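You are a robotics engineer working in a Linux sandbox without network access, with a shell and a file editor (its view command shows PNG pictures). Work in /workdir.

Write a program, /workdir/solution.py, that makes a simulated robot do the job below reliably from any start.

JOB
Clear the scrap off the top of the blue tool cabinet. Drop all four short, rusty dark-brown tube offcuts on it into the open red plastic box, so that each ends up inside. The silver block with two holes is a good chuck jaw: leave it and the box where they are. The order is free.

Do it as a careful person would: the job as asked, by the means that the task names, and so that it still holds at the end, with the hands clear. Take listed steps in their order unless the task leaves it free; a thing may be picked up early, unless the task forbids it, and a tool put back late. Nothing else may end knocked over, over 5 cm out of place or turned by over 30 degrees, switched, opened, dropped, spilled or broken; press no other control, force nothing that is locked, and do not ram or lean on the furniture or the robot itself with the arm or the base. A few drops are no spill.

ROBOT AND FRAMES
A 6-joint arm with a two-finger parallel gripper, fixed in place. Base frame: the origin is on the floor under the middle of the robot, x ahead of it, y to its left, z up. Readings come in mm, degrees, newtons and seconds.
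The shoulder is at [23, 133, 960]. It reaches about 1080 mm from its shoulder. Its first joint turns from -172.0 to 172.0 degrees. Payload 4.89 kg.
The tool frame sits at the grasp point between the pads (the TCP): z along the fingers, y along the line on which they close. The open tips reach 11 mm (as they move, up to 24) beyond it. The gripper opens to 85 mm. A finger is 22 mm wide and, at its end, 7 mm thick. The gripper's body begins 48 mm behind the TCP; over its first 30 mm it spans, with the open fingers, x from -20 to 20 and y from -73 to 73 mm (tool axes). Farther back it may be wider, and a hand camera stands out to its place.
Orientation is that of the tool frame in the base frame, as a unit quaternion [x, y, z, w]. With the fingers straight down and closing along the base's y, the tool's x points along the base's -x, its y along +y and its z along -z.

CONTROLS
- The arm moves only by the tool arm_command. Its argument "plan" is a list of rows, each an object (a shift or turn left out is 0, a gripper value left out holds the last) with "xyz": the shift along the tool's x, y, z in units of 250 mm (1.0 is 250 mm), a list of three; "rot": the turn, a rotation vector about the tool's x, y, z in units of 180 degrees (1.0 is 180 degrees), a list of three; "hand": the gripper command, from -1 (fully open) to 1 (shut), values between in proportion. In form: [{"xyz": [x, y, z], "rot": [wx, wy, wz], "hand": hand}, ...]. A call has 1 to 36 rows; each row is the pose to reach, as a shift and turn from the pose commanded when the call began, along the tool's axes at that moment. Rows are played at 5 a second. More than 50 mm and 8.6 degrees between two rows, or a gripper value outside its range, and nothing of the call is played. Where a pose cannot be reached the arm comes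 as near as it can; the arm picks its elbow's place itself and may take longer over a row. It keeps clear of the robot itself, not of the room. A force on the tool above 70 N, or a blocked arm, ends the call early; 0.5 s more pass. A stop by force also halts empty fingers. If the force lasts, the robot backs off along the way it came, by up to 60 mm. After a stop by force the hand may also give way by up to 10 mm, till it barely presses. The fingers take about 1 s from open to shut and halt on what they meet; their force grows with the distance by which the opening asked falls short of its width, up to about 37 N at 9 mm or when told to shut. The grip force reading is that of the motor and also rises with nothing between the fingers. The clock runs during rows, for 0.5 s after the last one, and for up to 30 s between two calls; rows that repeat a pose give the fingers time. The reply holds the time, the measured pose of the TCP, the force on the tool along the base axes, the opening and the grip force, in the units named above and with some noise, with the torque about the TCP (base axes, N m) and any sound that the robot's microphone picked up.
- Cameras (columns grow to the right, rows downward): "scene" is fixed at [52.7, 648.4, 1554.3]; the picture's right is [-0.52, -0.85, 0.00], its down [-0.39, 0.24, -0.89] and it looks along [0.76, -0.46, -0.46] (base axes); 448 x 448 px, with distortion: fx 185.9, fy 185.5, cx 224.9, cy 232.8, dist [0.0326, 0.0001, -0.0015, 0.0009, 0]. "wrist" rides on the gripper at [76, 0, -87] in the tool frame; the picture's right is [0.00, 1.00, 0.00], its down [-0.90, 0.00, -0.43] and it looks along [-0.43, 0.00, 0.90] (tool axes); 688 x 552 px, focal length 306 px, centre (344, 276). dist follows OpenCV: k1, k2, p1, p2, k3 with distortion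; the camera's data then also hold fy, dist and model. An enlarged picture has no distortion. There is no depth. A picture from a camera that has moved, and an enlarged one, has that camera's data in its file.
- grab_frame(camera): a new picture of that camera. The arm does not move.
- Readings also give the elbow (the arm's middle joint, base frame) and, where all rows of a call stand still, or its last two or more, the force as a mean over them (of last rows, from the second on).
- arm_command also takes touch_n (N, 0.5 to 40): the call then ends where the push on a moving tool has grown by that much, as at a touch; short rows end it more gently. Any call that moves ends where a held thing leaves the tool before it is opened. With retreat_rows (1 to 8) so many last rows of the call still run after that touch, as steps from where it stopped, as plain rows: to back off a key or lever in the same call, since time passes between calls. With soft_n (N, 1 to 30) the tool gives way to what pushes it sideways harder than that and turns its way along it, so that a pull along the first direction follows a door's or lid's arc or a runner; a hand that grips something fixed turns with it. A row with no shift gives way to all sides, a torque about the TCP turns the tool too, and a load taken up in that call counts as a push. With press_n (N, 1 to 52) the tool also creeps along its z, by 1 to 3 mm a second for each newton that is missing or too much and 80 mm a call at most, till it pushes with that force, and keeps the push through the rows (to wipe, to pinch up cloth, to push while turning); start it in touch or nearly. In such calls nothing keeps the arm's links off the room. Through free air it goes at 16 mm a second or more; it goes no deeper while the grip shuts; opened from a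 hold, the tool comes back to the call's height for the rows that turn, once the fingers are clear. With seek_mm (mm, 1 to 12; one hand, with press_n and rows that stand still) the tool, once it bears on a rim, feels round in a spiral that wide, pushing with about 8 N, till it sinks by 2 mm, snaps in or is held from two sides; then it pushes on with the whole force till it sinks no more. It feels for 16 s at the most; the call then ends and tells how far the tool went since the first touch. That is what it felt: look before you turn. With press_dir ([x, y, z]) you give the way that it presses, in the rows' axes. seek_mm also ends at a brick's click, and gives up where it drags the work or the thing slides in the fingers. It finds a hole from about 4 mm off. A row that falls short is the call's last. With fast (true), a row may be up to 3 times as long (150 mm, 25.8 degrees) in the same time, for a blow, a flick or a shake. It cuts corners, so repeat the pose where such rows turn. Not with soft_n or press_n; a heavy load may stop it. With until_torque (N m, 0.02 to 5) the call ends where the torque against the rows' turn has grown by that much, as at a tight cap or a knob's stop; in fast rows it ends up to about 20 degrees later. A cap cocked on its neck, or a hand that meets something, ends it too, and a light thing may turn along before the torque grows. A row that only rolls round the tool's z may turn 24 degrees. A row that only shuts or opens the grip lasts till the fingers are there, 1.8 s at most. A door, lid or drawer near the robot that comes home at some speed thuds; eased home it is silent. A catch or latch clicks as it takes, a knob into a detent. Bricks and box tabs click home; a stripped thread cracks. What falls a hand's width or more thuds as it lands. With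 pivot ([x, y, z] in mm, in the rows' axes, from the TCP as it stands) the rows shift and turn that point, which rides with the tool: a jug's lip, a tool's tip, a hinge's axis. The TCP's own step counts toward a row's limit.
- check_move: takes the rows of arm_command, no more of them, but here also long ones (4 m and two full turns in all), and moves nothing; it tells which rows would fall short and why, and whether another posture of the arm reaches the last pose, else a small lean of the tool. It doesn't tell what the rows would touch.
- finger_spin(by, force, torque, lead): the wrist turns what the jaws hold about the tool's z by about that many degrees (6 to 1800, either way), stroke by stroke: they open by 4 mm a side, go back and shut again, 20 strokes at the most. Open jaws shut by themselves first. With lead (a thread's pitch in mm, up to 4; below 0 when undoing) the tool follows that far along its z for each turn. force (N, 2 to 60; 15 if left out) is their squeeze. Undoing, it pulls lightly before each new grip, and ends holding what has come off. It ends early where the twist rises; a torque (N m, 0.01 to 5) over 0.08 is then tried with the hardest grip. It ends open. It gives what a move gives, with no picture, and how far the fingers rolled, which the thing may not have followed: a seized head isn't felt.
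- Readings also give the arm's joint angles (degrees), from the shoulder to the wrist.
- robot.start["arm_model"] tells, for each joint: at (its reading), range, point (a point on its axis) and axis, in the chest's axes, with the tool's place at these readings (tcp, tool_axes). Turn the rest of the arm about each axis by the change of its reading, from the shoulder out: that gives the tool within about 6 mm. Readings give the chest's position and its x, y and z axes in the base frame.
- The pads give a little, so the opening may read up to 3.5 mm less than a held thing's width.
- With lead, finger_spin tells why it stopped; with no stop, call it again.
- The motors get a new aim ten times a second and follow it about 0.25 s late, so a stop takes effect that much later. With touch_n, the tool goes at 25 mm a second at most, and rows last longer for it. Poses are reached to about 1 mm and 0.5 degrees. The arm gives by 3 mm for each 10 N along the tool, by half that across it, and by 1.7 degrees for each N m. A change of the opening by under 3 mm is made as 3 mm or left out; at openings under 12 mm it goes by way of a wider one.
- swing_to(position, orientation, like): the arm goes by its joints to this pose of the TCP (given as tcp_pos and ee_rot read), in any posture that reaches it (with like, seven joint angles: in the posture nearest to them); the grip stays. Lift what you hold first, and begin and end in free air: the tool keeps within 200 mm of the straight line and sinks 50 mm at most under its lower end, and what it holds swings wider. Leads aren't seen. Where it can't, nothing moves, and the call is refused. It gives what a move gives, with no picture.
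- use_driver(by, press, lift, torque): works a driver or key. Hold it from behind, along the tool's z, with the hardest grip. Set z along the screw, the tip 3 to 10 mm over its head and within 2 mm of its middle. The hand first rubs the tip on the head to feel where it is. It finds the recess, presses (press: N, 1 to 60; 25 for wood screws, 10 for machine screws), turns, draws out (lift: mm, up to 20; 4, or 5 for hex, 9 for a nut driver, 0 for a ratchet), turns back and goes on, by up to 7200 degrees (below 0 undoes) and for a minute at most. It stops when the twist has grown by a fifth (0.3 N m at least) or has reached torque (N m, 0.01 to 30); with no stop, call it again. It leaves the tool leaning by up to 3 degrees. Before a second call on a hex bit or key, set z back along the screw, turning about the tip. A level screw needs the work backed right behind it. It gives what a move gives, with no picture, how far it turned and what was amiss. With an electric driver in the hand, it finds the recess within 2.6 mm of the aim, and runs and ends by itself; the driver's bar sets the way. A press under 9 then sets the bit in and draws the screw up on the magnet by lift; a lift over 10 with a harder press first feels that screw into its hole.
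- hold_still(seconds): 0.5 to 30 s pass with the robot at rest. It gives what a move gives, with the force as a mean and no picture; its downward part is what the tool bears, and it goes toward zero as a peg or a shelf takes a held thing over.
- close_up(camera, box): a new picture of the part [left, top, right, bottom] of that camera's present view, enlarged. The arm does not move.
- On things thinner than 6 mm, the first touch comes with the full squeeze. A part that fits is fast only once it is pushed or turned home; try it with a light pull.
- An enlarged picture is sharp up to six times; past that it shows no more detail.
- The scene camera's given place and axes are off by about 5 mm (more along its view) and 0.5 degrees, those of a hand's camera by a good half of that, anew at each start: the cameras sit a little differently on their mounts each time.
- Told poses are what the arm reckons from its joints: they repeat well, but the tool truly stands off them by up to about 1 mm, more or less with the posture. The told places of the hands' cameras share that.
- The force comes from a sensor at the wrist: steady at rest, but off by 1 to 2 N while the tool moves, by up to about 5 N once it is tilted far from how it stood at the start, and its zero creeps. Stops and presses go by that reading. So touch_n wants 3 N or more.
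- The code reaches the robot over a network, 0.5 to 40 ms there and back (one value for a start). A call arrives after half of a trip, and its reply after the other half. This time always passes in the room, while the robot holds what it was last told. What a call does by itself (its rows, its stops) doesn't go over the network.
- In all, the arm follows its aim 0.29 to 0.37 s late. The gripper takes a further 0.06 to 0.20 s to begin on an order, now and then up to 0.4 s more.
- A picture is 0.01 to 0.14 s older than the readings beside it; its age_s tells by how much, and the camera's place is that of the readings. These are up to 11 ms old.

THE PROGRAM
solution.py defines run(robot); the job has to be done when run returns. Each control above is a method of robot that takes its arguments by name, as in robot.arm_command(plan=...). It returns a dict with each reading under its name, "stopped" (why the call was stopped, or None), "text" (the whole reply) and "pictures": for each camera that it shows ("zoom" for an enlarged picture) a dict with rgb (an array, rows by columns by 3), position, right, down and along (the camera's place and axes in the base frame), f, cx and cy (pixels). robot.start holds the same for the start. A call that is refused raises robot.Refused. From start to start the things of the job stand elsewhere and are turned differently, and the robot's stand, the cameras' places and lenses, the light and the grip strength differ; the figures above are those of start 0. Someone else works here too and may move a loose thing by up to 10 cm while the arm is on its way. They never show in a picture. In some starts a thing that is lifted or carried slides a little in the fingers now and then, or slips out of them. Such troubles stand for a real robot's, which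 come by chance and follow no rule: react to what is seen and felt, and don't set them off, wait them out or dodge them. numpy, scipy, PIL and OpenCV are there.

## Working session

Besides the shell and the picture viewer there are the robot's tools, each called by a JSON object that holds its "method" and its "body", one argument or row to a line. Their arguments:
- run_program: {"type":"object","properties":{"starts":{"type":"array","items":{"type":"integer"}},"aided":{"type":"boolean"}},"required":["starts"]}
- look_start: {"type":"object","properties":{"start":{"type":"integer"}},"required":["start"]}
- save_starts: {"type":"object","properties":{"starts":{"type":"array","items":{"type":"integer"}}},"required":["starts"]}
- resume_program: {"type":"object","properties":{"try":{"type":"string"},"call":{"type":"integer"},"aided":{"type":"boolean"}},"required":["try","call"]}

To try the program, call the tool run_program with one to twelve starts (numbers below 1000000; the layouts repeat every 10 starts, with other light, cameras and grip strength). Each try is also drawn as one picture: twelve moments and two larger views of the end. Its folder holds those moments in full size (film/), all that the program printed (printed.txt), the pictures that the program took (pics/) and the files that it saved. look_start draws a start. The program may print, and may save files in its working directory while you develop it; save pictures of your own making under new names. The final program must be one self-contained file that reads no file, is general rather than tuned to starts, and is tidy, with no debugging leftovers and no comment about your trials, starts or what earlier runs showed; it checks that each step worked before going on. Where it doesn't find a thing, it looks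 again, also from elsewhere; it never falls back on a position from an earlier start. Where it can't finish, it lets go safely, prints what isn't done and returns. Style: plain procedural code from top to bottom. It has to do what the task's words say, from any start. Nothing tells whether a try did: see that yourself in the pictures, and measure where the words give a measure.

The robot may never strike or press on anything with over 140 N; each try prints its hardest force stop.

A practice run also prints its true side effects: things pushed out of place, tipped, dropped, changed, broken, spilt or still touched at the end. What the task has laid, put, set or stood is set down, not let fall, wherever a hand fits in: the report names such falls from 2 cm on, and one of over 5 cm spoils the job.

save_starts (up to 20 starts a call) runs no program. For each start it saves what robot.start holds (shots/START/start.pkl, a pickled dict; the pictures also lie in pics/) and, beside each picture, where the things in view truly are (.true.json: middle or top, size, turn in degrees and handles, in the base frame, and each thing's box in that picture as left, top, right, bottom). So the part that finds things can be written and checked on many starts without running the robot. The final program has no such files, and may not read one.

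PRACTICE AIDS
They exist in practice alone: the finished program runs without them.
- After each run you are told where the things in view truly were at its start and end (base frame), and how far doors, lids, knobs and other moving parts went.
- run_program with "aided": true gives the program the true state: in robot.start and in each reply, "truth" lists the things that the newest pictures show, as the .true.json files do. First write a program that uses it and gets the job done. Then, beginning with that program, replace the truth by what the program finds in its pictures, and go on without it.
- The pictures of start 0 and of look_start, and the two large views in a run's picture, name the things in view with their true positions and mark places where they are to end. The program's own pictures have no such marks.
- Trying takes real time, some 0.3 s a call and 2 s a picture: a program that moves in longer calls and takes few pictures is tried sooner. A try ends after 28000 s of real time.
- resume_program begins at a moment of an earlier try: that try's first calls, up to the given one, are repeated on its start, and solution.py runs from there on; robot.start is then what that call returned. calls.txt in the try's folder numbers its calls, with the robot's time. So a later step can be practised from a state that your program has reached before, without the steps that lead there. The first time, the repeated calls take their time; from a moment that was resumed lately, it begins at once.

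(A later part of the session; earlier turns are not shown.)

```bash
cd /workdir/dev; cat build.sh; wc -l final.py; cat final.py | sed -n 1,420p
```

```text
#!/bin/bash
cd /workdir/dev
cat a_base.py b_see.py $(ls b2_*.py 2>/dev/null) c_plan.py > final.py
if [ "$1" = final ]; then cp final.py ../solution.py; else cat final.py z_debug.py > ../solution.py; fi
python3 -m py_compile ../solution.py && rm -rf ../__pycache__
1321 final.py
"""Clear four rusty tube offcuts off a tool cabinet into the red box that stands on it.

The hand camera surveys the cabinet top. Each offcut is then gripped in a pose that keeps the
hand and arm clear of everything else, lowered into the box and let go on its floor.
Lengths are in mm and angles in degrees, in the base frame. A pose is (position, axes).
"""
import contextlib
import functools
import itertools

import cv2
import numpy as np
from scipy.ndimage import map_coordinates
from scipy.optimize import least_squares
from scipy.spatial.transform import Rotation

OFFCUTS = 4
TUBE_RADIUS = 15.0
RING_RADIUS = 13.75           # middle of the bright sawn face
LIT_RADIUS = 13.5             # how far from its axis a lying offcut looks bright
TUBE_LENGTHS = (35.0, 110.0)  # shortest and longest thing that is taken for an offcut
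NOMINAL_TOP = 960.0           # the nominal heights only seed the fits
NOMINAL_BOX_HEIGHT = 170.0
NOMINAL_JAW_HEIGHT = 40.0
BOX_FLOOR = 4.0
LIP_HEIGHT = 12.0
WALL_BEHIND_MAT = 20.0

UP = np.array([0.0, 0.0, 1.0])
FINGERS_DOWN = np.diag([-1.0, 1.0, -1.0])
FULL_OPENING = 85.0
TOUCH_N = 6.0
SLIDE_ROOM = 62.0             # an offcut may slide down in the fingers by almost this much and still be held
GOOD_GAP, LEAST_GAP = 13.0, 2.0
SURE_RING = 0.45
POOR_SCORE = 2.0
MOST_ATTEMPTS, MOST_PUSHES = 24, 5


# ---------------------------------------------------------------- geometry

def unit(vector):
    return np.asarray(vector, float) / np.linalg.norm(vector)


def turn(axis, degrees):
    return cv2.Rodrigues(np.radians(degrees) * np.eye(3)["xyz".index(axis)])[0]


def heading(vector):
    return np.degrees(np.arctan2(vector[1], vector[0]))


def make_block(x, y, yaw, half_x, half_y, top):
    """An upright cuboid: the cabinet, the box or the jaw."""
    return {"centre": np.array([x, y]), "yaw": yaw, "half": np.array([half_x, half_y]), "top": top}


def block_values(block):
    return np.array([*block["centre"], block["yaw"], *block["half"], block["top"]])


def block_around(points, top):
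    (x, y), (size_x, size_y), yaw = cv2.minAreaRect(np.float32(points[:, :2]))
    return make_block(x, y, yaw, size_x / 2, size_y / 2, top)


def in_block_frame(block, points):
    return (np.asarray(points)[..., :2] - block["centre"]) @ turn("z", block["yaw"])[:2, :2]


def from_block_frame(block, local, z):
    flat = block["centre"] + np.asarray(local) @ turn("z", block["yaw"])[:2, :2].T
    return np.concatenate([flat, np.full(flat.shape[:-1] + (1,), z)], -1)


def block_corners(block, bottom):
    local = block["half"] * [[1, 1], [-1, 1], [-1, -1], [1, -1]]
    return np.vstack([from_block_frame(block, local, z) for z in (block["top"], bottom)])


def block_grid(block, z, step, inset):
    ranges = [np.linspace(inset - h, h - inset, max(2, int(2 * (h - inset) / step) + 1)) for h in block["half"]]
    return from_block_frame(block, list(itertools.product(*ranges)), z)


def combine(a, b):
    """Signed distance to the intersection of two shapes whose distances are at right angles."""
    return np.hypot(np.maximum(a, 0), np.maximum(b, 0)) + np.minimum(np.maximum(a, b), 0)


def footprint_distance(block, points):
    beyond = np.abs(in_block_frame(block, points)) - block["half"]
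    return combine(beyond[..., 0], beyond[..., 1])


def make_tube(centre, axis, length):
    return {"centre": np.asarray(centre, float), "axis": unit(axis), "length": float(length)}


def stands(tube):
    return abs(tube["axis"][2]) > 0.9


def tube_top(tube):
    return tube["centre"] + tube["axis"] * tube["length"] / 2


def tube_distance(tube, points):
    offset = points - tube["centre"]
    along = offset @ tube["axis"]
    across = np.linalg.norm(offset - along[..., None] * tube["axis"], axis=-1)
    return combine(across - TUBE_RADIUS, np.abs(along) - tube["length"] / 2)


def circle(normal, count):
    first = unit(np.cross(normal, [1.0, 0.0, 0.0] if abs(normal[2]) > 0.7 else UP))
    angles = np.linspace(0, 2 * np.pi, count, endpoint=False)[:, None]
    return np.cos(angles) * first + np.sin(angles) * np.cross(normal, first)


def tube_points(tube, slices=7):
    middles = tube["centre"] + np.outer(np.linspace(-0.5, 0.5, slices) * tube["length"], tube["axis"])
    return (middles[:, None] + TUBE_RADIUS * circle(tube["axis"], 16)).reshape(-1, 3)


# ---------------------------------------------------------------- the hand and the arm

def fingertip(opening):
    """How far the tips reach beyond the TCP; they swing on 57 mm links."""
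    return np.sqrt(57.0 ** 2 - (opening / 2 - 6) ** 2) - 33.0


def finger_cuboids(opening):
    """Fingers, their linkage and the palm as (x0, x1, y0, y1, z0, z1) in the tool frame."""
    y, tip = opening / 2, fingertip(opening)
    finger = [(-11, 11, y, y + 7, tip - 38, tip),
              (-8, 8, y + 7, y + 14, tip - 38, tip - 6),
              (-14, 14, y, y + 20, tip - 46, tip - 38),
              (-14, 14, y, y + 33, tip - 62, tip - 45),
              (-20, 20, y, y + 16, tip - 62, tip - 45),
              (-20, 20, 6, max(y + 16, 40), -95, min(tip - 62, -44)),
              (-14, 14, 6, max(y + 33, 60), -64, min(tip - 62, -44)),
              (-14, 14, 6, 61.5 + 0.14 * opening, -95, -64)]
    mirrored = [(x0, x1, -y1, -y0, z0, z1) for x0, x1, y0, y1, z0, z1 in finger]
    return finger + mirrored + [(-20, 20, -42, 42, -103, -48)]


@functools.lru_cache(maxsize=None)
def hand_points(opening):
    """Points on the surface of the whole hand, camera included, in the tool frame."""
    housing, bracket, camera = (-55, -36, -18, 18, -122, -84), (36, 70, -6, 6, -128, -103), (62, 98, -14, 14, -117, -83)
    parts = []
    for cuboid in finger_cuboids(opening) + [housing, bracket, camera]:
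        low, high = np.array(cuboid[0::2], float), np.array(cuboid[1::2], float)
        grid = np.array(list(itertools.product(*[np.linspace(a, b, int((b - a) / 9) + 2) for a, b in zip(low, high)])))
        parts.append(grid[(np.isclose(grid, low) | np.isclose(grid, high)).any(1)])
    parts += [38.5 * circle(UP, 24) + [0, 0, z] for z in range(-102, -200, -8)]
    return np.vstack(parts)


def hang(shape, axes):
    """How far a shape in the tool frame reaches below the TCP."""
    return -(shape @ axes[2]).min()


def arm_geometry(start):
    model = start["arm_model"]
    point, axis = np.array(model["point"]), np.array(model["axis"])
    elbow = point[3] - point[1]
    tool_z = np.array(model["tool_axes"])[:, 2]
    to_tcp = np.array(model["tcp"]) - point[5]
    return {"base": np.array(start["chest position"]) + point[0],
            "upper": np.linalg.norm(np.cross(elbow, axis[1])),
            "fore": np.linalg.norm(np.cross(point[4] - point[3], axis[1])),
            "side": (point[5] - point[0]) @ axis[1],
            "wrist": np.linalg.norm(np.cross(to_tcp, tool_z)),
            "hand": to_tcp @ tool_z}


def posture(arm, pose):
    """The elbow-up posture for a pose: spare reach, first and last joint, and balls that cover the links."""
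    position, axes = pose
    wrist = position - arm["hand"] * axes[:, 2]
    offset = wrist - arm["base"]
    pan = heading(offset) - np.degrees(np.arcsin(min(1.0, arm["side"] / np.hypot(*offset[:2]))))
    outward, sideways = turn("z", pan)[:, 0], turn("z", pan)[:, 1]
    link = unit(np.cross(axes[:, 2], sideways))
    knee = wrist - arm["wrist"] * link
    forearm_end = knee - arm["side"] * sideways
    span = np.linalg.norm(forearm_end - arm["base"])
    chord = (forearm_end - arm["base"]) / span
    foot = min(arm["upper"], (arm["upper"] ** 2 - arm["fore"] ** 2 + span ** 2) / (2 * span))
    elbow = arm["base"] + foot * chord + np.sqrt(arm["upper"] ** 2 - foot ** 2) * np.cross(chord, sideways)
    roll = np.degrees(np.arctan2(np.cross(axes[:, 0], link) @ axes[:, 2], -link @ axes[:, 0]))
    links = [(wrist + 60 * axes[:, 2], wrist - 30 * axes[:, 2], 46, 4), (wrist, knee - 25 * link, 46, 5),
             (knee, forearm_end - 25 * sideways, 48, 6), (forearm_end, elbow, 50, 12),
             (elbow + arm["side"] * sideways, arm["base"] + arm["side"] * sideways, 65, 10)]
    return {"spare": arm["upper"] + arm["fore"] - span, "pan": pan, "roll": roll,
            "balls": np.vstack([np.linspace(a, b, count) for a, b, _, count in links]),
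            "radii": np.concatenate([np.full(count, radius) for _, _, radius, count in links])}


def within_reach(stance):
    return stance["spare"] > 7 and abs(stance["roll"]) < 165


def lean_and_yaw(arm, pose):
    """An orientation as a lean from the vertical and a yaw that is unwound like the last joint."""
    normal = np.cross(-UP, pose[1][:, 2])
    lean = normal / max(np.linalg.norm(normal), 1e-9) * np.arccos(np.clip(-pose[1][2, 2], -1, 1))
    yaw = heading(Rotation.from_rotvec(-lean).apply(pose[1][:, 1])) - 90
    stance = posture(arm, pose)
    return np.array([*lean, yaw + 360 * np.round((stance["pan"] - stance["roll"] - yaw) / 360)])


def poses_between(arm, start, goal, step_mm, step_degrees):
    first, last = lean_and_yaw(arm, start), lean_and_yaw(arm, goal)
    degrees = np.hypot(np.degrees(np.linalg.norm(last[:3] - first[:3])), last[3] - first[3])
    count = int(max(1, np.ceil(np.linalg.norm(goal[0] - start[0]) / step_mm), np.ceil(degrees / step_degrees)))
    poses = []
    for share in np.arange(1, count + 1) / count:
        angles = first + share * (last - first)
        axes = Rotation.from_rotvec(angles[:3]).as_matrix() @ turn("z", angles[3]) @ FINGERS_DOWN
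        poses.append((start[0] + share * (goal[0] - start[0]), axes))
    return poses


def present_pose(job):
    reading = job["reading"]
    return np.array(reading["tcp_pos"], float), Rotation.from_quat(reading["ee_rot"]).as_matrix()


def grip_command(opening):
    return float(np.clip(1 - 2 * opening / FULL_OPENING, -1, 1))


def move(job, waypoints, opening=None, touch=False, step_mm=40.0):
    """Go through the waypoints; with touch, slowly and ending at any contact. True if it arrived."""
    poses = [present_pose(job)]
    for waypoint in waypoints:
        poses += poses_between(job["arm"], poses[-1], waypoint, step_mm, 7.5)
    poses = poses[1:] + poses[-1:]
    for first in range(0, len(poses), 36):
        position, axes = present_pose(job)
        rows = [{"xyz": (axes.T @ (p - position) / 250).tolist(),
                 "rot": (Rotation.from_matrix(axes.T @ a).as_rotvec() / np.pi).tolist()}
                for p, a in poses[first:first + 36]]
        if opening is not None:
            rows[0]["hand"] = grip_command(opening)
        options = {"touch_n": TOUCH_N} if touch else {}
        job["reading"] = job["robot"].arm_command(plan=rows, **options)
        if job["reading"]["stopped"] or np.linalg.norm(present_pose(job)[0] - poses[first:first + 36][-1][0]) > 8:
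            return False
    return True


def set_grip(job, opening):
    job["reading"] = job["robot"].arm_command(plan=[{"hand": grip_command(opening)}] * 3)


def holds_something(job):
    return job["reading"]["grip_width"] > 15 and job["reading"]["grasp_force"] > 8


# ---------------------------------------------------------------- pictures

def project(view, points):
    local = (np.asarray(points, float) - view["position"]) @ view["axes"]
    return view["centre"] + view["f"] * local[..., :2] / np.maximum(local[..., 2:], 1.0)


def rays(view, pixels):
    flat = (np.asarray(pixels, float) - view["centre"]) / view["f"]
    directions = flat @ view["axes"][:, :2].T + view["axes"][:, 2]
    return directions / np.linalg.norm(directions, axis=-1, keepdims=True)


def on_level(view, pixels, z):
    directions = rays(view, pixels)
    return view["position"] + directions * (z - view["position"][2]) / np.minimum(directions[..., 2:], -0.05)


def sample(image, pixels, order=0):
    return map_coordinates(image, [pixels[..., 1], pixels[..., 0]], order=order)


def pixels_of(mask):
    return np.argwhere(mask)[:, ::-1]


def grow(mask, pixels):
    kernel = cv2.getStructuringElement(cv2.MORPH_ELLIPSE, (2 * pixels + 1, 2 * pixels + 1))
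    return cv2.dilate(mask.astype(np.uint8), kernel) > 0


def patches(mask, least_area):
    """The connected parts of a mask, largest first."""
    _, labels, stats, _ = cv2.connectedComponentsWithStats(mask.astype(np.uint8), connectivity=4)
    areas = stats[1:, cv2.CC_STAT_AREA]
    return [labels == k + 1 for k in np.argsort(-areas) if areas[k] >= least_area]


def silhouette(view, points):
    mask = np.zeros(view["rgb"].shape[:2], np.uint8)
    corners = np.clip(project(view, points) * 8, -8e4, 8e4).round().astype(np.int32)
    return cv2.fillConvexPoly(mask, cv2.convexHull(corners), 1, shift=3) > 0


def remount(view, mount):
    """The view with the camera's small mounting error (shift, turn) taken into account."""
    position, axes = view["told"]
    return dict(view, position=position + axes @ mount[:3],
                axes=axes @ Rotation.from_rotvec(mount[3:], degrees=True).as_matrix())


def look(job, held=None):
    """A picture from the hand camera, with masks of what the hand leaves free and of its colours."""
    picture = job["robot"].grab_frame(camera="wrist")["pictures"]["wrist"]
    axes = np.column_stack([picture["right"], picture["down"], picture["along"]])
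    view = remount({"rgb": cv2.GaussianBlur(picture["rgb"].astype(np.float32), (0, 0), 0.7), "f": picture["f"],
                    "centre": np.array([picture["cx"], picture["cy"]]) - 0.5,
                    "told": (np.array(picture["position"], float), axes)}, job["mount"])
    position, tool = present_pose(job)
    hand = np.zeros(view["rgb"].shape[:2], bool)
    for x0, x1, y0, y1, z0, z1 in finger_cuboids(job["reading"]["grip_width"]):
        hand |= silhouette(view, position + np.array(list(itertools.product((x0, x1), (y0, y1), (z0, z1)))) @ tool.T)
    if held:
        hand |= grow(silhouette(view, position + tube_points(dict(held, length=held["length"] + 30)) @ tool.T), 15)
    free = np.pad(~grow(hand, 9)[2:-2, 2:-2], 2)
    r, g, b = cv2.split(view["rgb"])
    red = (r > 1.5 * np.maximum(g, b)) & (r > 45) & (g < 1.25 * b + 12)
    blue = (b > 1.45 * r + 6) & (b > 1.12 * g + 2)
    dark = (view["rgb"].max(2) < 115) & ~red & ~blue
    return dict(view, free=free, red=red & free, blue=blue & free, dark=dark & free)


def in_sight(job, view, points):
    """Which points lie in the free part of the picture and are not hidden by a wall of the box."""
    box = job["box"]
    shares = np.clip((box["top"] - points[:, 2]) / (view["position"][2] - points[:, 2]), 0, 1)
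    steps = points + (np.linspace(0, 1, 8)[:, None] * shares)[..., None] * (view["position"] - points)
    inside = footprint_distance(box, steps) < 0
    return (inside == inside[0]).all(0) & sample(view["free"], project(view, points))


# ---------------------------------------------------------------- the cabinet, the box and the jaw

def thin_out(points, count=250):
    return points[::len(points) // count + 1]


def box_outline(view):
    """Pixels on the outline of the red box."""
    found = patches(view["red"], 2500)
    if not found:
        return np.zeros((0, 2))
    redness = view["rgb"][..., 0] - view["rgb"][..., 1:].mean(2)
    window = np.ones((7, 7))
    red = grow(found[0], 2) & (redness > (cv2.dilate(redness, window) + cv2.erode(redness, window).clip(None, 0)) / 2)
    hull = cv2.fillConvexPoly(np.zeros(red.shape, np.uint8), cv2.convexHull(pixels_of(red)), 1) > 0
    return thin_out(pixels_of(red & grow(~hull, 1) & ~grow(~view["free"], 4)))


def outline_errors(box, bottom, view, pixels):
    """How many pixels each outline pixel lies outside the box's silhouette."""
    corners = block_corners(box, bottom) - view["position"]
    edges = np.array([(k + level, (k + 1) % 4 + level) for k in range(4) for level in (0, 4)]
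                     + [(k, k + 4) for k in range(4)])
    normals = np.cross(corners[edges[:, 0]], corners[edges[:, 1]])
    normals = np.vstack([normals, -normals])
    normals /= np.linalg.norm(normals, axis=1, keepdims=True)
    sides = normals[(normals @ corners.T).max(1) < 1e-3]
    if not len(sides):
        return np.full(len(pixels), 50.0)
    return view["f"] * (rays(view, pixels) @ sides.T).max(1) + 0.3


def robust_fit(errors, values, spread):
    """The values that make the errors small, outliers aside; spread says how far each may be off."""
    def residuals(change, tolerance):
        misses = errors(values + change * spread)
        return np.concatenate([0.3 * tolerance * np.sign(misses) * np.sqrt(np.log1p((misses / tolerance) ** 2)), change])

    change = np.zeros(len(values))
    for tolerance in (20.0, 4.0, 1.0):
        change = least_squares(residuals, change, args=(tolerance,), max_nfev=40).x
    return values + change * spread


def fit_block(seed, errors, spread):
    return make_block(*robust_fit(lambda values: errors(make_block(*values)), block_values(seed), spread))


def fit_box(job, seed, views, resize):
    outlines = [(view, box_outline(view)) for view in views]

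    def errors(box):
        return np.concatenate([outline_errors(box, job["cabinet"]["top"], view, pixels) for view, pixels in outlines])

    return fit_block(seed, errors, [50, 50, 20, 30, 30, 1.5] if resize else [30, 30, 10, 0, 0, 0])


def meets_box(job, view, pixels, margin):
    """Which lines of sight meet the box, taken as solid and larger by the margin."""
    box, axes = job["box"], turn("z", job["box"]["yaw"])
    eye = (view["position"] - [*box["centre"], 0]) @ axes
    bounds = np.array([[*(-box["half"] - margin), job["cabinet"]["top"] - margin], [*(box["half"] + margin), box["top"] + margin]])
    crossings = (bounds - eye)[:, None] / (rays(view, pixels) @ axes + 1e-9)
    return crossings.min(0).max(1).clip(0) < crossings.max(0).min(1)


def box_agrees(job, view):
    """Whether the box is still where it was: red where it should show, and no red around it."""
    pixels = pixels_of(view["free"][::4, ::4]) * 4
    red = sample((patches(view["red"], 1000) or [view["red"]])[0], pixels)
    reddish = sample(view["rgb"][..., 0] > 1.1 * view["rgb"][..., 1], pixels)
    core = meets_box(job, view, pixels, -12)
    stray = red & ~meets_box(job, view, pixels, 8)
    return stray.sum() < 30 + 0.012 * red.sum() and (core & ~reddish).sum() < 200 + 0.1 * core.sum()
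```

```bash
cd /workdir/dev; sed -n 420,860p final.py
```

```text
    return stray.sum() < 30 + 0.012 * red.sum() and (core & ~reddish).sum() < 200 + 0.1 * core.sum()


def guess_box(view):
    """The box's footprint from one view: the places that look red at rim height and at mat height."""
    found = patches(view["red"], 2500)
    if not found:
        return None
    red, top = pixels_of(found[0]), NOMINAL_TOP + NOMINAL_BOX_HEIGHT
    hulls = [cv2.convexHull(np.float32(on_level(view, red, z)[:, :2])) for z in (top, NOMINAL_TOP)]
    area, common = cv2.intersectConvexConvex(*hulls)
    return block_around(common.reshape(-1, 2), top) if area > 200 ** 2 else None


def mat_mask(view):
    grey = view["dark"] & (np.ptp(view["rgb"], axis=2) < 0.3 * view["rgb"].max(2) + 4)
    found = patches(cv2.morphologyEx(np.uint8(grey), cv2.MORPH_OPEN, np.ones((5, 5))), 6000)
    return found[0] if found else np.zeros_like(grey)


def mat_border(view):
    """Pixels where the mat meets the inner side of the cabinet's blue lip."""
    mat = mat_mask(view)
    pixels = pixels_of(grow(mat, 2) & view["dark"] & grow(view["blue"], 1))
    if not len(pixels):
        return pixels
    outward = pixels - pixels_of(mat).mean(0)
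    step = 3 * outward / np.linalg.norm(outward, axis=1, keepdims=True).clip(1)
    return thin_out(pixels[sample(view["blue"], pixels + step) & ~sample(view["blue"], pixels - step)])


def mat_height(cabinet, views):
    """The level at which the mottling of the black mat coincides in the views."""
    grains = []
    for view in views:
        light = np.log(view["rgb"].mean(2) + 10)
        grain = cv2.GaussianBlur(light, (0, 0), 1.2) - cv2.GaussianBlur(light, (0, 0), 5)
        grains.append(grain * ~grow(~mat_mask(view) | (np.abs(grain) > 0.12), 8))
    grid = block_grid(cabinet, 0.0, 4, 0)
    best, best_match = cabinet["top"], 0.3
    for level in cabinet["top"] + np.arange(-60.0, 61.0):
        values = [sample(grain, project(view, grid + level * UP), 1) for view, grain in zip(views, grains)]
        sums = sum(np.array([a @ b, (a * a) @ (b != 0), (b * b) @ (a != 0)]) for a, b in itertools.combinations(values, 2))
        match = sums[0] / np.sqrt(sums[1] * sums[2] + 0.01)
        if match > best_match:
            best, best_match = level, match
    return best


def fit_cabinet(box, views, top):
    """The mat's rectangle; a side that the box hides is taken to be at the box."""
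    points, scales = [], []
    for view in views:
        border = mat_border(view)
        points += list(on_level(view, border, top))
        scales += [view["f"] / (view["position"][2] - top)] * len(border)
    if len(points) < 80:
        return None
    points, scales = np.array(points), np.array(scales)
    seed = block_around(np.vstack([points, block_corners(box, top)]), top)
    return fit_block(seed, lambda cabinet: footprint_distance(cabinet, points) * scales, [50, 50, 20, 30, 30, 0])


def widen_cabinet(cabinet, view):
    """Move out a side of the mat that the box hid at first, if this view shows it."""
    local = in_block_frame(cabinet, on_level(view, mat_border(view), cabinet["top"]))
    for k, sign in itertools.product((0, 1), (1, -1)):
        beyond = sign * local[np.abs(local[:, 1 - k]) < cabinet["half"][1 - k] - 15, k] - cabinet["half"][k]
        beyond = beyond[np.abs(beyond - 60) < 90]
        if len(beyond) > 40 and np.quantile(beyond, 0.1) > max(20, np.quantile(beyond, 0.9) - 10):
            growth = np.median(beyond) / 2 * np.eye(2)[k]
            return dict(cabinet, centre=from_block_frame(cabinet, sign * growth, 0)[:2], half=cabinet["half"] + growth)
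    return cabinet


def against_mat(job, view):
    """The logarithm of each pixel's red, green and blue relative to the mat, or None if that is not in view."""
    spots = block_grid(job["cabinet"], job["cabinet"]["top"], 10, 5)
    spots = spots[(footprint_distance(job["box"], spots) > 5) & in_sight(job, view, spots)]
    if len(spots) < 40:
        return None
    channels = cv2.split(cv2.GaussianBlur(np.log(view["rgb"] + 8), (0, 0), 0.8))
    return [channel - np.median(sample(channel, project(view, spots))) for channel in channels]


def find_jaw(job, view):
    """The silver block as a bright, cool, oblong patch on the mat, or None."""
    colours, top = against_mat(job, view), job["cabinet"]["top"] + NOMINAL_JAW_HEIGHT
    if colours is None:
        return None
    r, g, b = colours
    bright = np.uint8((g > 0.65) & (np.abs(r - b) < 0.25) & view["free"])
    for patch in patches(cv2.morphologyEx(bright, cv2.MORPH_OPEN, np.ones((5, 5))), 150):
        around = grow(patch, 5) & ~grow(patch, 2)
        if view["free"][around].all() and view["dark"][around].mean() > 0.5 and np.median((g - b)[patch]) < 0.018:
            points = on_level(view, pixels_of(patch), top)
            jaw = block_around(points, top)
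            on_mat = footprint_distance(job["cabinet"], jaw["centre"]) < 0 < footprint_distance(job["box"], jaw["centre"])
            same_size = not job["jaw"] or np.abs(np.sort(jaw["half"]) - np.sort(job["jaw"]["half"])).max() < 5
            if on_mat and same_size and 10 < jaw["half"].min() < 25 and 30 < jaw["half"].max() < 55:
                return jaw
    return None


# ---------------------------------------------------------------- standing offcuts

def fit_ring(view, light, centre, radius):
    """Refine a level ring along spokes. Returns where its centre is, judged by its size, or None."""
    spokes = circle(UP, 36)
    basis = np.column_stack([spokes[:, :2], np.ones(36)])
    for reach in (3.5, 2.5):
        offsets = np.arange(-reach - 4, reach + 4.01, 0.25)
        pixels = project(view, centre + spokes[:, None] * (radius + offsets)[None, :, None])
        profile, seen = sample(light, pixels, 1), sample(view["free"], pixels).all(1)
        inner, middle, outer = profile[:, :-32], profile[:, 16:-16], profile[:, 32:]
        crest = (2 * middle - inner - outer).argmax(1)
        has_crest = seen & (np.minimum(middle - inner, middle - outer)[np.arange(36), crest] > 0.1)
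        if has_crest.sum() < 6 or seen.sum() < 22:
            return None
        slope = (profile[:, 12:-20] - profile[:, 8:-24]).clip(0)
        bore = (slope > 0.6 * slope.max(1, keepdims=True)).argmax(1)
        found = offsets[16:-16][0] + 0.25 * np.where(has_crest, crest, bore + np.median((crest - bore)[has_crest]))
        weight = np.where(has_crest, 1.0, 0.5) * seen
        fit = least_squares(lambda p: weight * (basis @ p - found), np.zeros(3), loss="cauchy", f_scale=0.4)
        centre, radius = centre + [*fit.x[:2], 0], radius + fit.x[2]
    rise = (middle - inner)[seen, middle.shape[1] // 2]
    if np.quantile(rise, 0.25) < 0.28 or np.mean(np.abs(basis @ fit.x - found)[seen] < 1.0) < 0.65:
        return None
    return {"view": view, "pixel": project(view, centre), "trust": 0.25 + 0.75 * has_crest.mean() ** 3,
            "point": view["position"] + (centre - view["position"]) * RING_RADIUS / radius}


def find_rings(job, view):
    """The bright sawn faces on top of standing offcuts."""
    cabinet, eye = job["cabinet"], view["position"]
    level = cabinet["top"] + 70
    corners = block_corners(cabinet, 0)
    xs, ys = [np.arange(corners[:, k].min() - 60, corners[:, k].max() + 60) for k in (0, 1)]
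    grid = np.stack(np.broadcast_arrays(xs[:, None], ys[None, :], level), -1)
    pixels = project(view, grid).astype(np.float32)
    light = np.log(view["rgb"][..., :2].mean(2) + 15)
    plan = np.pad(cv2.remap(light, pixels[..., 0], pixels[..., 1], cv2.INTER_LINEAR), 40, mode="edge")

    def shifted(offset):
        row, column = np.round(40 + offset[:2]).astype(int)
        return plan[row:row + len(xs), column:column + len(ys)]

    smallest, largest = [RING_RADIUS * (eye[2] - level) / max(eye[2] - cabinet["top"] - h, 60) for h in TUBE_LENGTHS]
    radii = np.arange(smallest + 0.4, min(largest, 25) + 0.5, 1.0)
    scores = np.array([np.mean([np.tanh(4 * (shifted(r * s) - shifted((r - 4.5) * s)))
                                + np.tanh(4 * (shifted(r * s) - shifted((r + 4.5) * s)).clip(0))
                                for s in circle(UP, 20)], 0) for r in radii])
    score = scores.max(0) * sample(view["free"], pixels)
    rings = []
    for _ in range(25):
        row, column = np.unravel_index(score.argmax(), score.shape)
        if score[row, column] < 0.7:
            break
        score[max(row - 12, 0):row + 13, max(column - 12, 0):column + 13] = 0
        ring = fit_ring(view, light, grid[row, column], radii[scores[:, row, column].argmax()])
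        if (ring and TUBE_LENGTHS[0] < ring["point"][2] - cabinet["top"] < TUBE_LENGTHS[1] + 10
                and footprint_distance(cabinet, ring["point"]) < 5
                and in_sight(job, view, ring["point"] + RING_RADIUS * circle(UP, 8)).mean() > 0.4):
            rings.append(ring)
    return rings


def ring_errors(ring, point, mount):
    """How far a point is off a ring's line of sight, and off its distance, in expected errors."""
    view = remount(ring["view"], mount)
    direction = rays(view, ring["pixel"])
    offset = point - view["position"]
    distance = np.linalg.norm(ring["point"] - ring["view"]["position"])
    sideways = (offset - (offset @ direction) * direction) / (0.3 + distance / 1000)
    return ring["trust"] * np.array([*sideways, (offset @ direction - distance) / (0.012 * distance)])


def locate(rings, mount):
    return least_squares(lambda point: np.concatenate([ring_errors(ring, point, mount) for ring in rings]),
                         rings[-1]["point"], loss="soft_l1").x


def ring_miss(ring, point):
    """How badly a point fits a ring, whose direction is known better than its distance; up to 1 it fits."""
    eye = ring["view"]["position"]
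    sight = ring["point"] - eye
    along = (point - eye) @ sight / (sight @ sight)
    return np.hypot(np.linalg.norm(point - eye - along * sight) / 13, (along - 1) / 0.13)


def group_rings(rings):
    """Gather the rings of several views that belong to one offcut."""
    groups = []
    for ring in sorted(rings, key=lambda ring: -ring["trust"]):
        misses = [min(ring_miss(ring, group[0]["point"]), ring_miss(group[0], ring["point"])) for group in groups]
        if misses and min(misses) < 1:
            groups[int(np.argmin(misses))].append(ring)
        else:
            groups.append([ring])
    return groups


def sight_pads(job, view):
    """The light flanks of the two open finger pads: the view, their middles and where these appear in it."""
    position, tool = present_pose(job)
    opening = job["reading"]["grip_width"]
    light = np.log(view["rgb"].min(2) + 15)

    def flank(across, along):
        local = [(11, side * (opening / 2 + 0.3 + y), fingertip(opening) - z) for side in (1, -1) for y in across for z in along]
        return position + np.array(local) @ tool.T

    lengthwise = np.linspace(9, 36, 8)
    steps = [(flank([2.2], lengthwise), flank([0.6], lengthwise)), (flank([6.0], lengthwise), flank([7.6], lengthwise)),
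             (flank([3, 4, 5], [36.5]), flank([3, 4, 5], [38.5]))]
    shift = np.zeros(3)
    for reach, count in ((12, 25), (1, 9)):
        shifts = shift + np.array(list(itertools.product(np.linspace(-reach, reach, count), repeat=3)))
        moved = (shifts @ view["axes"].T)[:, None]
        contrast = sum(np.tanh(sample(light, project(view, on - moved), 1) - sample(light, project(view, off - moved), 1)).mean(1)
                       for on, off in steps)
        shift = shifts[contrast.argmax()]
    middles = flank([4], [10, 36])
    return view, middles, project(view, middles - view["axes"] @ shift)


def calibrate(pads, rings):
    """The camera's mounting error that best explains the pads and the sightings of each ring."""
    pad_view, pad_points, pad_pixels = pads
    groups = [group for group in group_rings(rings) if len(group) > 1]

    def residuals(values):
        mount, points = values[:6], values[6:].reshape(-1, 3)
        return np.concatenate([mount / [3, 3, 4, 0.3, 0.3, 0.3],
                               (project(remount(pad_view, mount), pad_points) - pad_pixels).ravel() / 1.5]
                              + [ring_errors(ring, point, mount) for group, point in zip(groups, points) for ring in group])

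    seed = np.concatenate([np.zeros(6)] + [group[0]["point"] for group in groups])
    return least_squares(residuals, seed, loss="soft_l1", f_scale=1.5).x[:6]


def standing_tube(job, rings):
    top = locate(rings, job["mount"])
    length = top[2] - job["cabinet"]["top"]
    return dict(make_tube(top - UP * length / 2, UP, length), rings=rings)


# ---------------------------------------------------------------- lying offcuts

def rust_patch(job, view, standing):
    """Masks of what is brighter and browner than the mat, and of where a lying offcut would show."""
    colours = against_mat(job, view)
    if colours is None:
        nothing = np.zeros_like(view["free"])
        return {"view": view, "rust": nothing, "lit": nothing, "open": nothing}
    r, g, b = colours
    height, width = g.shape
    points = on_level(view, pixels_of(np.ones((height, width))[::2, ::2]) * 2 + 0.5, job["cabinet"]["top"] + 20)
    shown = np.uint8(in_sight(job, view, points) & (footprint_distance(job["cabinet"], points) < 12))
    shown = cv2.resize(shown.reshape(g[::2, ::2].shape), (width, height), interpolation=cv2.INTER_NEAREST) > 0
    for tube in standing:
        shown &= ~silhouette(view, tube_points(tube))
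    rust = shown & (r - b + 0.3 * g > 0.15) & (r - b > 0) & (r - b < 0.6) & (g > -0.2)
    if job["jaw"]:
        rust &= ~(grow(silhouette(view, block_corners(job["jaw"], job["cabinet"]["top"])), 2) & (g - b < 0.025))
    rust = cv2.morphologyEx(cv2.medianBlur(np.uint8(rust), 3), cv2.MORPH_OPEN, np.ones((5, 5)))
    return {"view": view, "rust": rust > 0, "lit": (rust > 0) & (g > 0.35) & (g - b > 0.02), "open": ~grow(~shown, 3)}


def best_strip(view, patch, level):
    """The offcut, lying at this level, that best covers a patch; None if the patch is too small for one."""
    points = on_level(view, pixels_of(patch), level)
    profile = np.concatenate([np.full(9, -1), [0], np.ones(27), [0], np.full(9, -1)])
    options = []
    for yaw in range(0, 180, 5):
        across = points @ turn("z", yaw)[:, 1]
        fits = np.convolve(np.bincount(np.round(across - across.min()).astype(int)), profile)
        options.append((fits.max(), yaw, across.min() + fits.argmax() - len(profile) // 2))
    _, yaw, middle = max(options)
    along, across, _ = (points @ turn("z", yaw)).T
    strip = np.abs(across - middle) < TUBE_RADIUS
    first, last = np.quantile(along[strip], [0.01, 0.99])
    if not TUBE_LENGTHS[0] < last - first < 2 * TUBE_LENGTHS[1] or across[strip].std() < 4.5:
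        return None
    return make_tube(turn("z", yaw) @ [(first + last) / 2, middle, level], turn("z", yaw)[:, 0], min(last - first, TUBE_LENGTHS[1]))


def shares_of(tube, sightings, mask):
    """For each view that shows the offcut's place, the share of its back that lies in a mask."""
    spine = tube["centre"] + np.outer(np.linspace(-0.4, 0.4, 9) * tube["length"], tube["axis"])
    back = np.vstack([spine + 8 * UP + side * np.cross(UP, tube["axis"]) for side in (-8, 0, 8)])
    shares = []
    for sighting in sightings:
        pixels = project(sighting["view"], back)
        shown = sample(sighting["open"], pixels)
        if shown.mean() > 0.4:
            shares.append(sample(sighting[mask], pixels)[shown].mean())
    return np.array(shares)


def surface_errors(tube, view, pixels):
    """How many mm each line of sight passes outside the bright part of a lying offcut."""
    directions, offset, axis = rays(view, pixels), view["position"] - tube["centre"], tube["axis"]
    flat, side = directions - np.outer(directions @ axis, axis), offset - (offset @ axis) * axis
    speed = (flat ** 2).sum(1) + 1e-9
    nearest = -(flat @ side) / speed
    miss = np.linalg.norm(side + nearest[:, None] * flat, axis=1)
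    entry = nearest - np.sqrt((TUBE_RADIUS ** 2 - np.minimum(miss, LIT_RADIUS) ** 2) / speed)
    return np.maximum(miss - LIT_RADIUS, np.abs(offset @ axis + entry * (directions @ axis)) - tube["length"] / 2)


def fit_lying(seed, sightings, level=None):
    """Fit an offcut to its outlines. Given a level, it lies flat there unless they show it propped up."""
    outlines = []
    for sighting in sightings:
        pixels = pixels_of(sighting["rust"] & grow(~sighting["rust"], 1) & sighting["open"])
        outlines.append((sighting["view"], thin_out(pixels[np.abs(surface_errors(seed, sighting["view"], pixels)) < 9])))

    def build(x, y, z, yaw, pitch, length):
        return make_tube([x, y, z], (turn("z", yaw) @ turn("y", pitch))[:, 0], length)

    def errors(values):
        tube = build(*values)
        return np.concatenate([surface_errors(tube, view, pixels) for view, pixels in outlines])

    values = np.array([*seed["centre"], heading(seed["axis"]), -np.degrees(np.arcsin(seed["axis"][2])), seed["length"]])
    if level is not None:
        values = robust_fit(errors, values, [8, 8, 6, 8, 5, 10])
        if values[2] < level + 16 and abs(values[4]) < 11:
            values[[2, 4]] = level, 0
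    return build(*robust_fit(errors, values, [8, 8, 0, 8, 0, 10]))


def find_lying(job, views, standing):
    """The offcuts that lie on the mat, on other things or in the box."""
    sightings, tubes = [rust_patch(job, view, standing) for view in views], []
    level = job["cabinet"]["top"] + TUBE_RADIUS
    for sighting in sightings[::-1] * 2:
        view = sighting["view"]
        for patch in patches(sighting["rust"], 150):
            strip = best_strip(view, patch & sighting["rust"], level) if (patch & sighting["rust"]).any() else None
            if strip is None:
                continue
            sight = strip["centre"] - view["position"]
            seeds = [dict(strip, centre=strip["centre"] + sight * rise / sight[2]) for rise in range(0, 57, 4)]
            seed = max(seeds, key=lambda tube: shares_of(tube, sightings, "rust").sum() - tube["centre"][2] / 300)
            tube = fit_lying(seed, sightings, level + BOX_FLOOR * (footprint_distance(job["box"], seed["centre"]) < 0))
            rust, lit = shares_of(tube, sightings, "rust"), shares_of(tube, sightings, "lit")
            if ((rust > 0.7) & (lit > 0.5)).any() and rust.mean() > 0.4 and TUBE_LENGTHS[0] < tube["length"] < TUBE_LENGTHS[1]:
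                tubes.append(dict(tube, doubtful=(rust > 0.6).sum() < 2))
                for other in sightings:
                    covered = grow(silhouette(other["view"], tube_points(tube)), 1)
                    other.update(rust=other["rust"] & ~covered, open=other["open"] & ~grow(covered, 2))
    return tubes


# ---------------------------------------------------------------- keeping clear

def wall_distance(cabinet, points):
    """Distance from the wall, which rises just behind the cabinet's far edge."""
    sides = turn("z", cabinet["yaw"])[:2, :2]
    k = np.abs(sides[0]).argmax()
    return cabinet["half"][k] + WALL_BEHIND_MAT - (points[:, :2] - cabinet["centre"]) @ (sides[:, k] * np.sign(sides[0, k]))


def room_distance(job, points, tubes):
    """Distance of each point from the wall, the walls of the box, the jaw and the given offcuts."""
    box, jaw = job["box"], job["jaw"]
    distances = [wall_distance(job["cabinet"], points),
                 combine(np.abs(footprint_distance(box, points) + 3) - 3, points[:, 2] - box["top"] - 3)]
    if jaw is not None:
        distances.append(combine(footprint_distance(jaw, points), points[:, 2] - jaw["top"]))
    return np.min(distances + [tube_distance(tube, points) for tube in tubes], 0)


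def clearance(job, poses, shape, tubes, enough=LEAST_GAP):
    """The least gap that the arm and the shape (points in the tool frame) keep in these poses."""
    gap = min(room_distance(job, position + shape[::23] @ axes.T, tubes).min() for position, axes in poses[::3])
    if gap < enough:
        return gap
    stances = [posture(job["arm"], pose) for pose in poses]
    if not all(within_reach(stance) for stance in stances):
        return -np.inf
    for (position, axes), stance in zip(poses, stances):
        gap = min(gap, room_distance(job, position + shape @ axes.T, tubes).min(),
                  (room_distance(job, stance["balls"], tubes) - stance["radii"]).min() - 5)
        if gap < enough:
            break
    return gap


def poses_along(job, waypoints, step_mm=20.0):
    poses = [waypoints[0]]
    for waypoint in waypoints[1:]:
        poses += poses_between(job["arm"], poses[-1], waypoint, step_mm, 10.0)
    return poses


def all_tubes(job):
    return job["on_top"] + job["in_box"]


def route(job, start, goal, shape):
    """Waypoints through free air: straight if that is clear, else turning nearer to the robot."""
    options = [[goal]]
    for back in (60, 130, 220):
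        middle = (start[0] + goal[0]) / 2
        middle[:2] -= back * unit(middle[:2] - job["arm"]["base"][:2])
        middle[2] = max(start[0][2], goal[0][2], job["box"]["top"] + 110)
        halfway = poses_along(job, [start, goal])
        options += [[(middle, halfway[len(halfway) // 2][1]), goal], [(middle, start[1]), (middle, goal[1]), goal]]
    best, best_gap = None, 0.0
    for waypoints in options:
        gap = clearance(job, poses_along(job, [start] + waypoints, 30.0)[1:], shape, all_tubes(job), best_gap)
        if gap > best_gap:
            best, best_gap = waypoints, gap
        if gap > GOOD_GAP:
            break
    return best


def travel(job, goal, shape, opening=None):
    waypoints = route(job, present_pose(job), goal, shape)
    return waypoints is not None and move(job, waypoints, opening)


# ---------------------------------------------------------------- surveying

def camera_pose(job, eye, yaw, pitch):
    axes = turn("y", -pitch) @ turn("z", yaw) @ FINGERS_DOWN
    return eye - axes @ job["camera"]["offset"], axes


def mat_spots(job):
    spots = block_grid(job["cabinet"], job["cabinet"]["top"] + 25, 25, 15)
    return spots[footprint_distance(job["box"], spots) > 14]


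def survey_spots(job):
    """Places where an offcut could be, and how much each matters."""
    level = job["cabinet"]["top"] + 25
```

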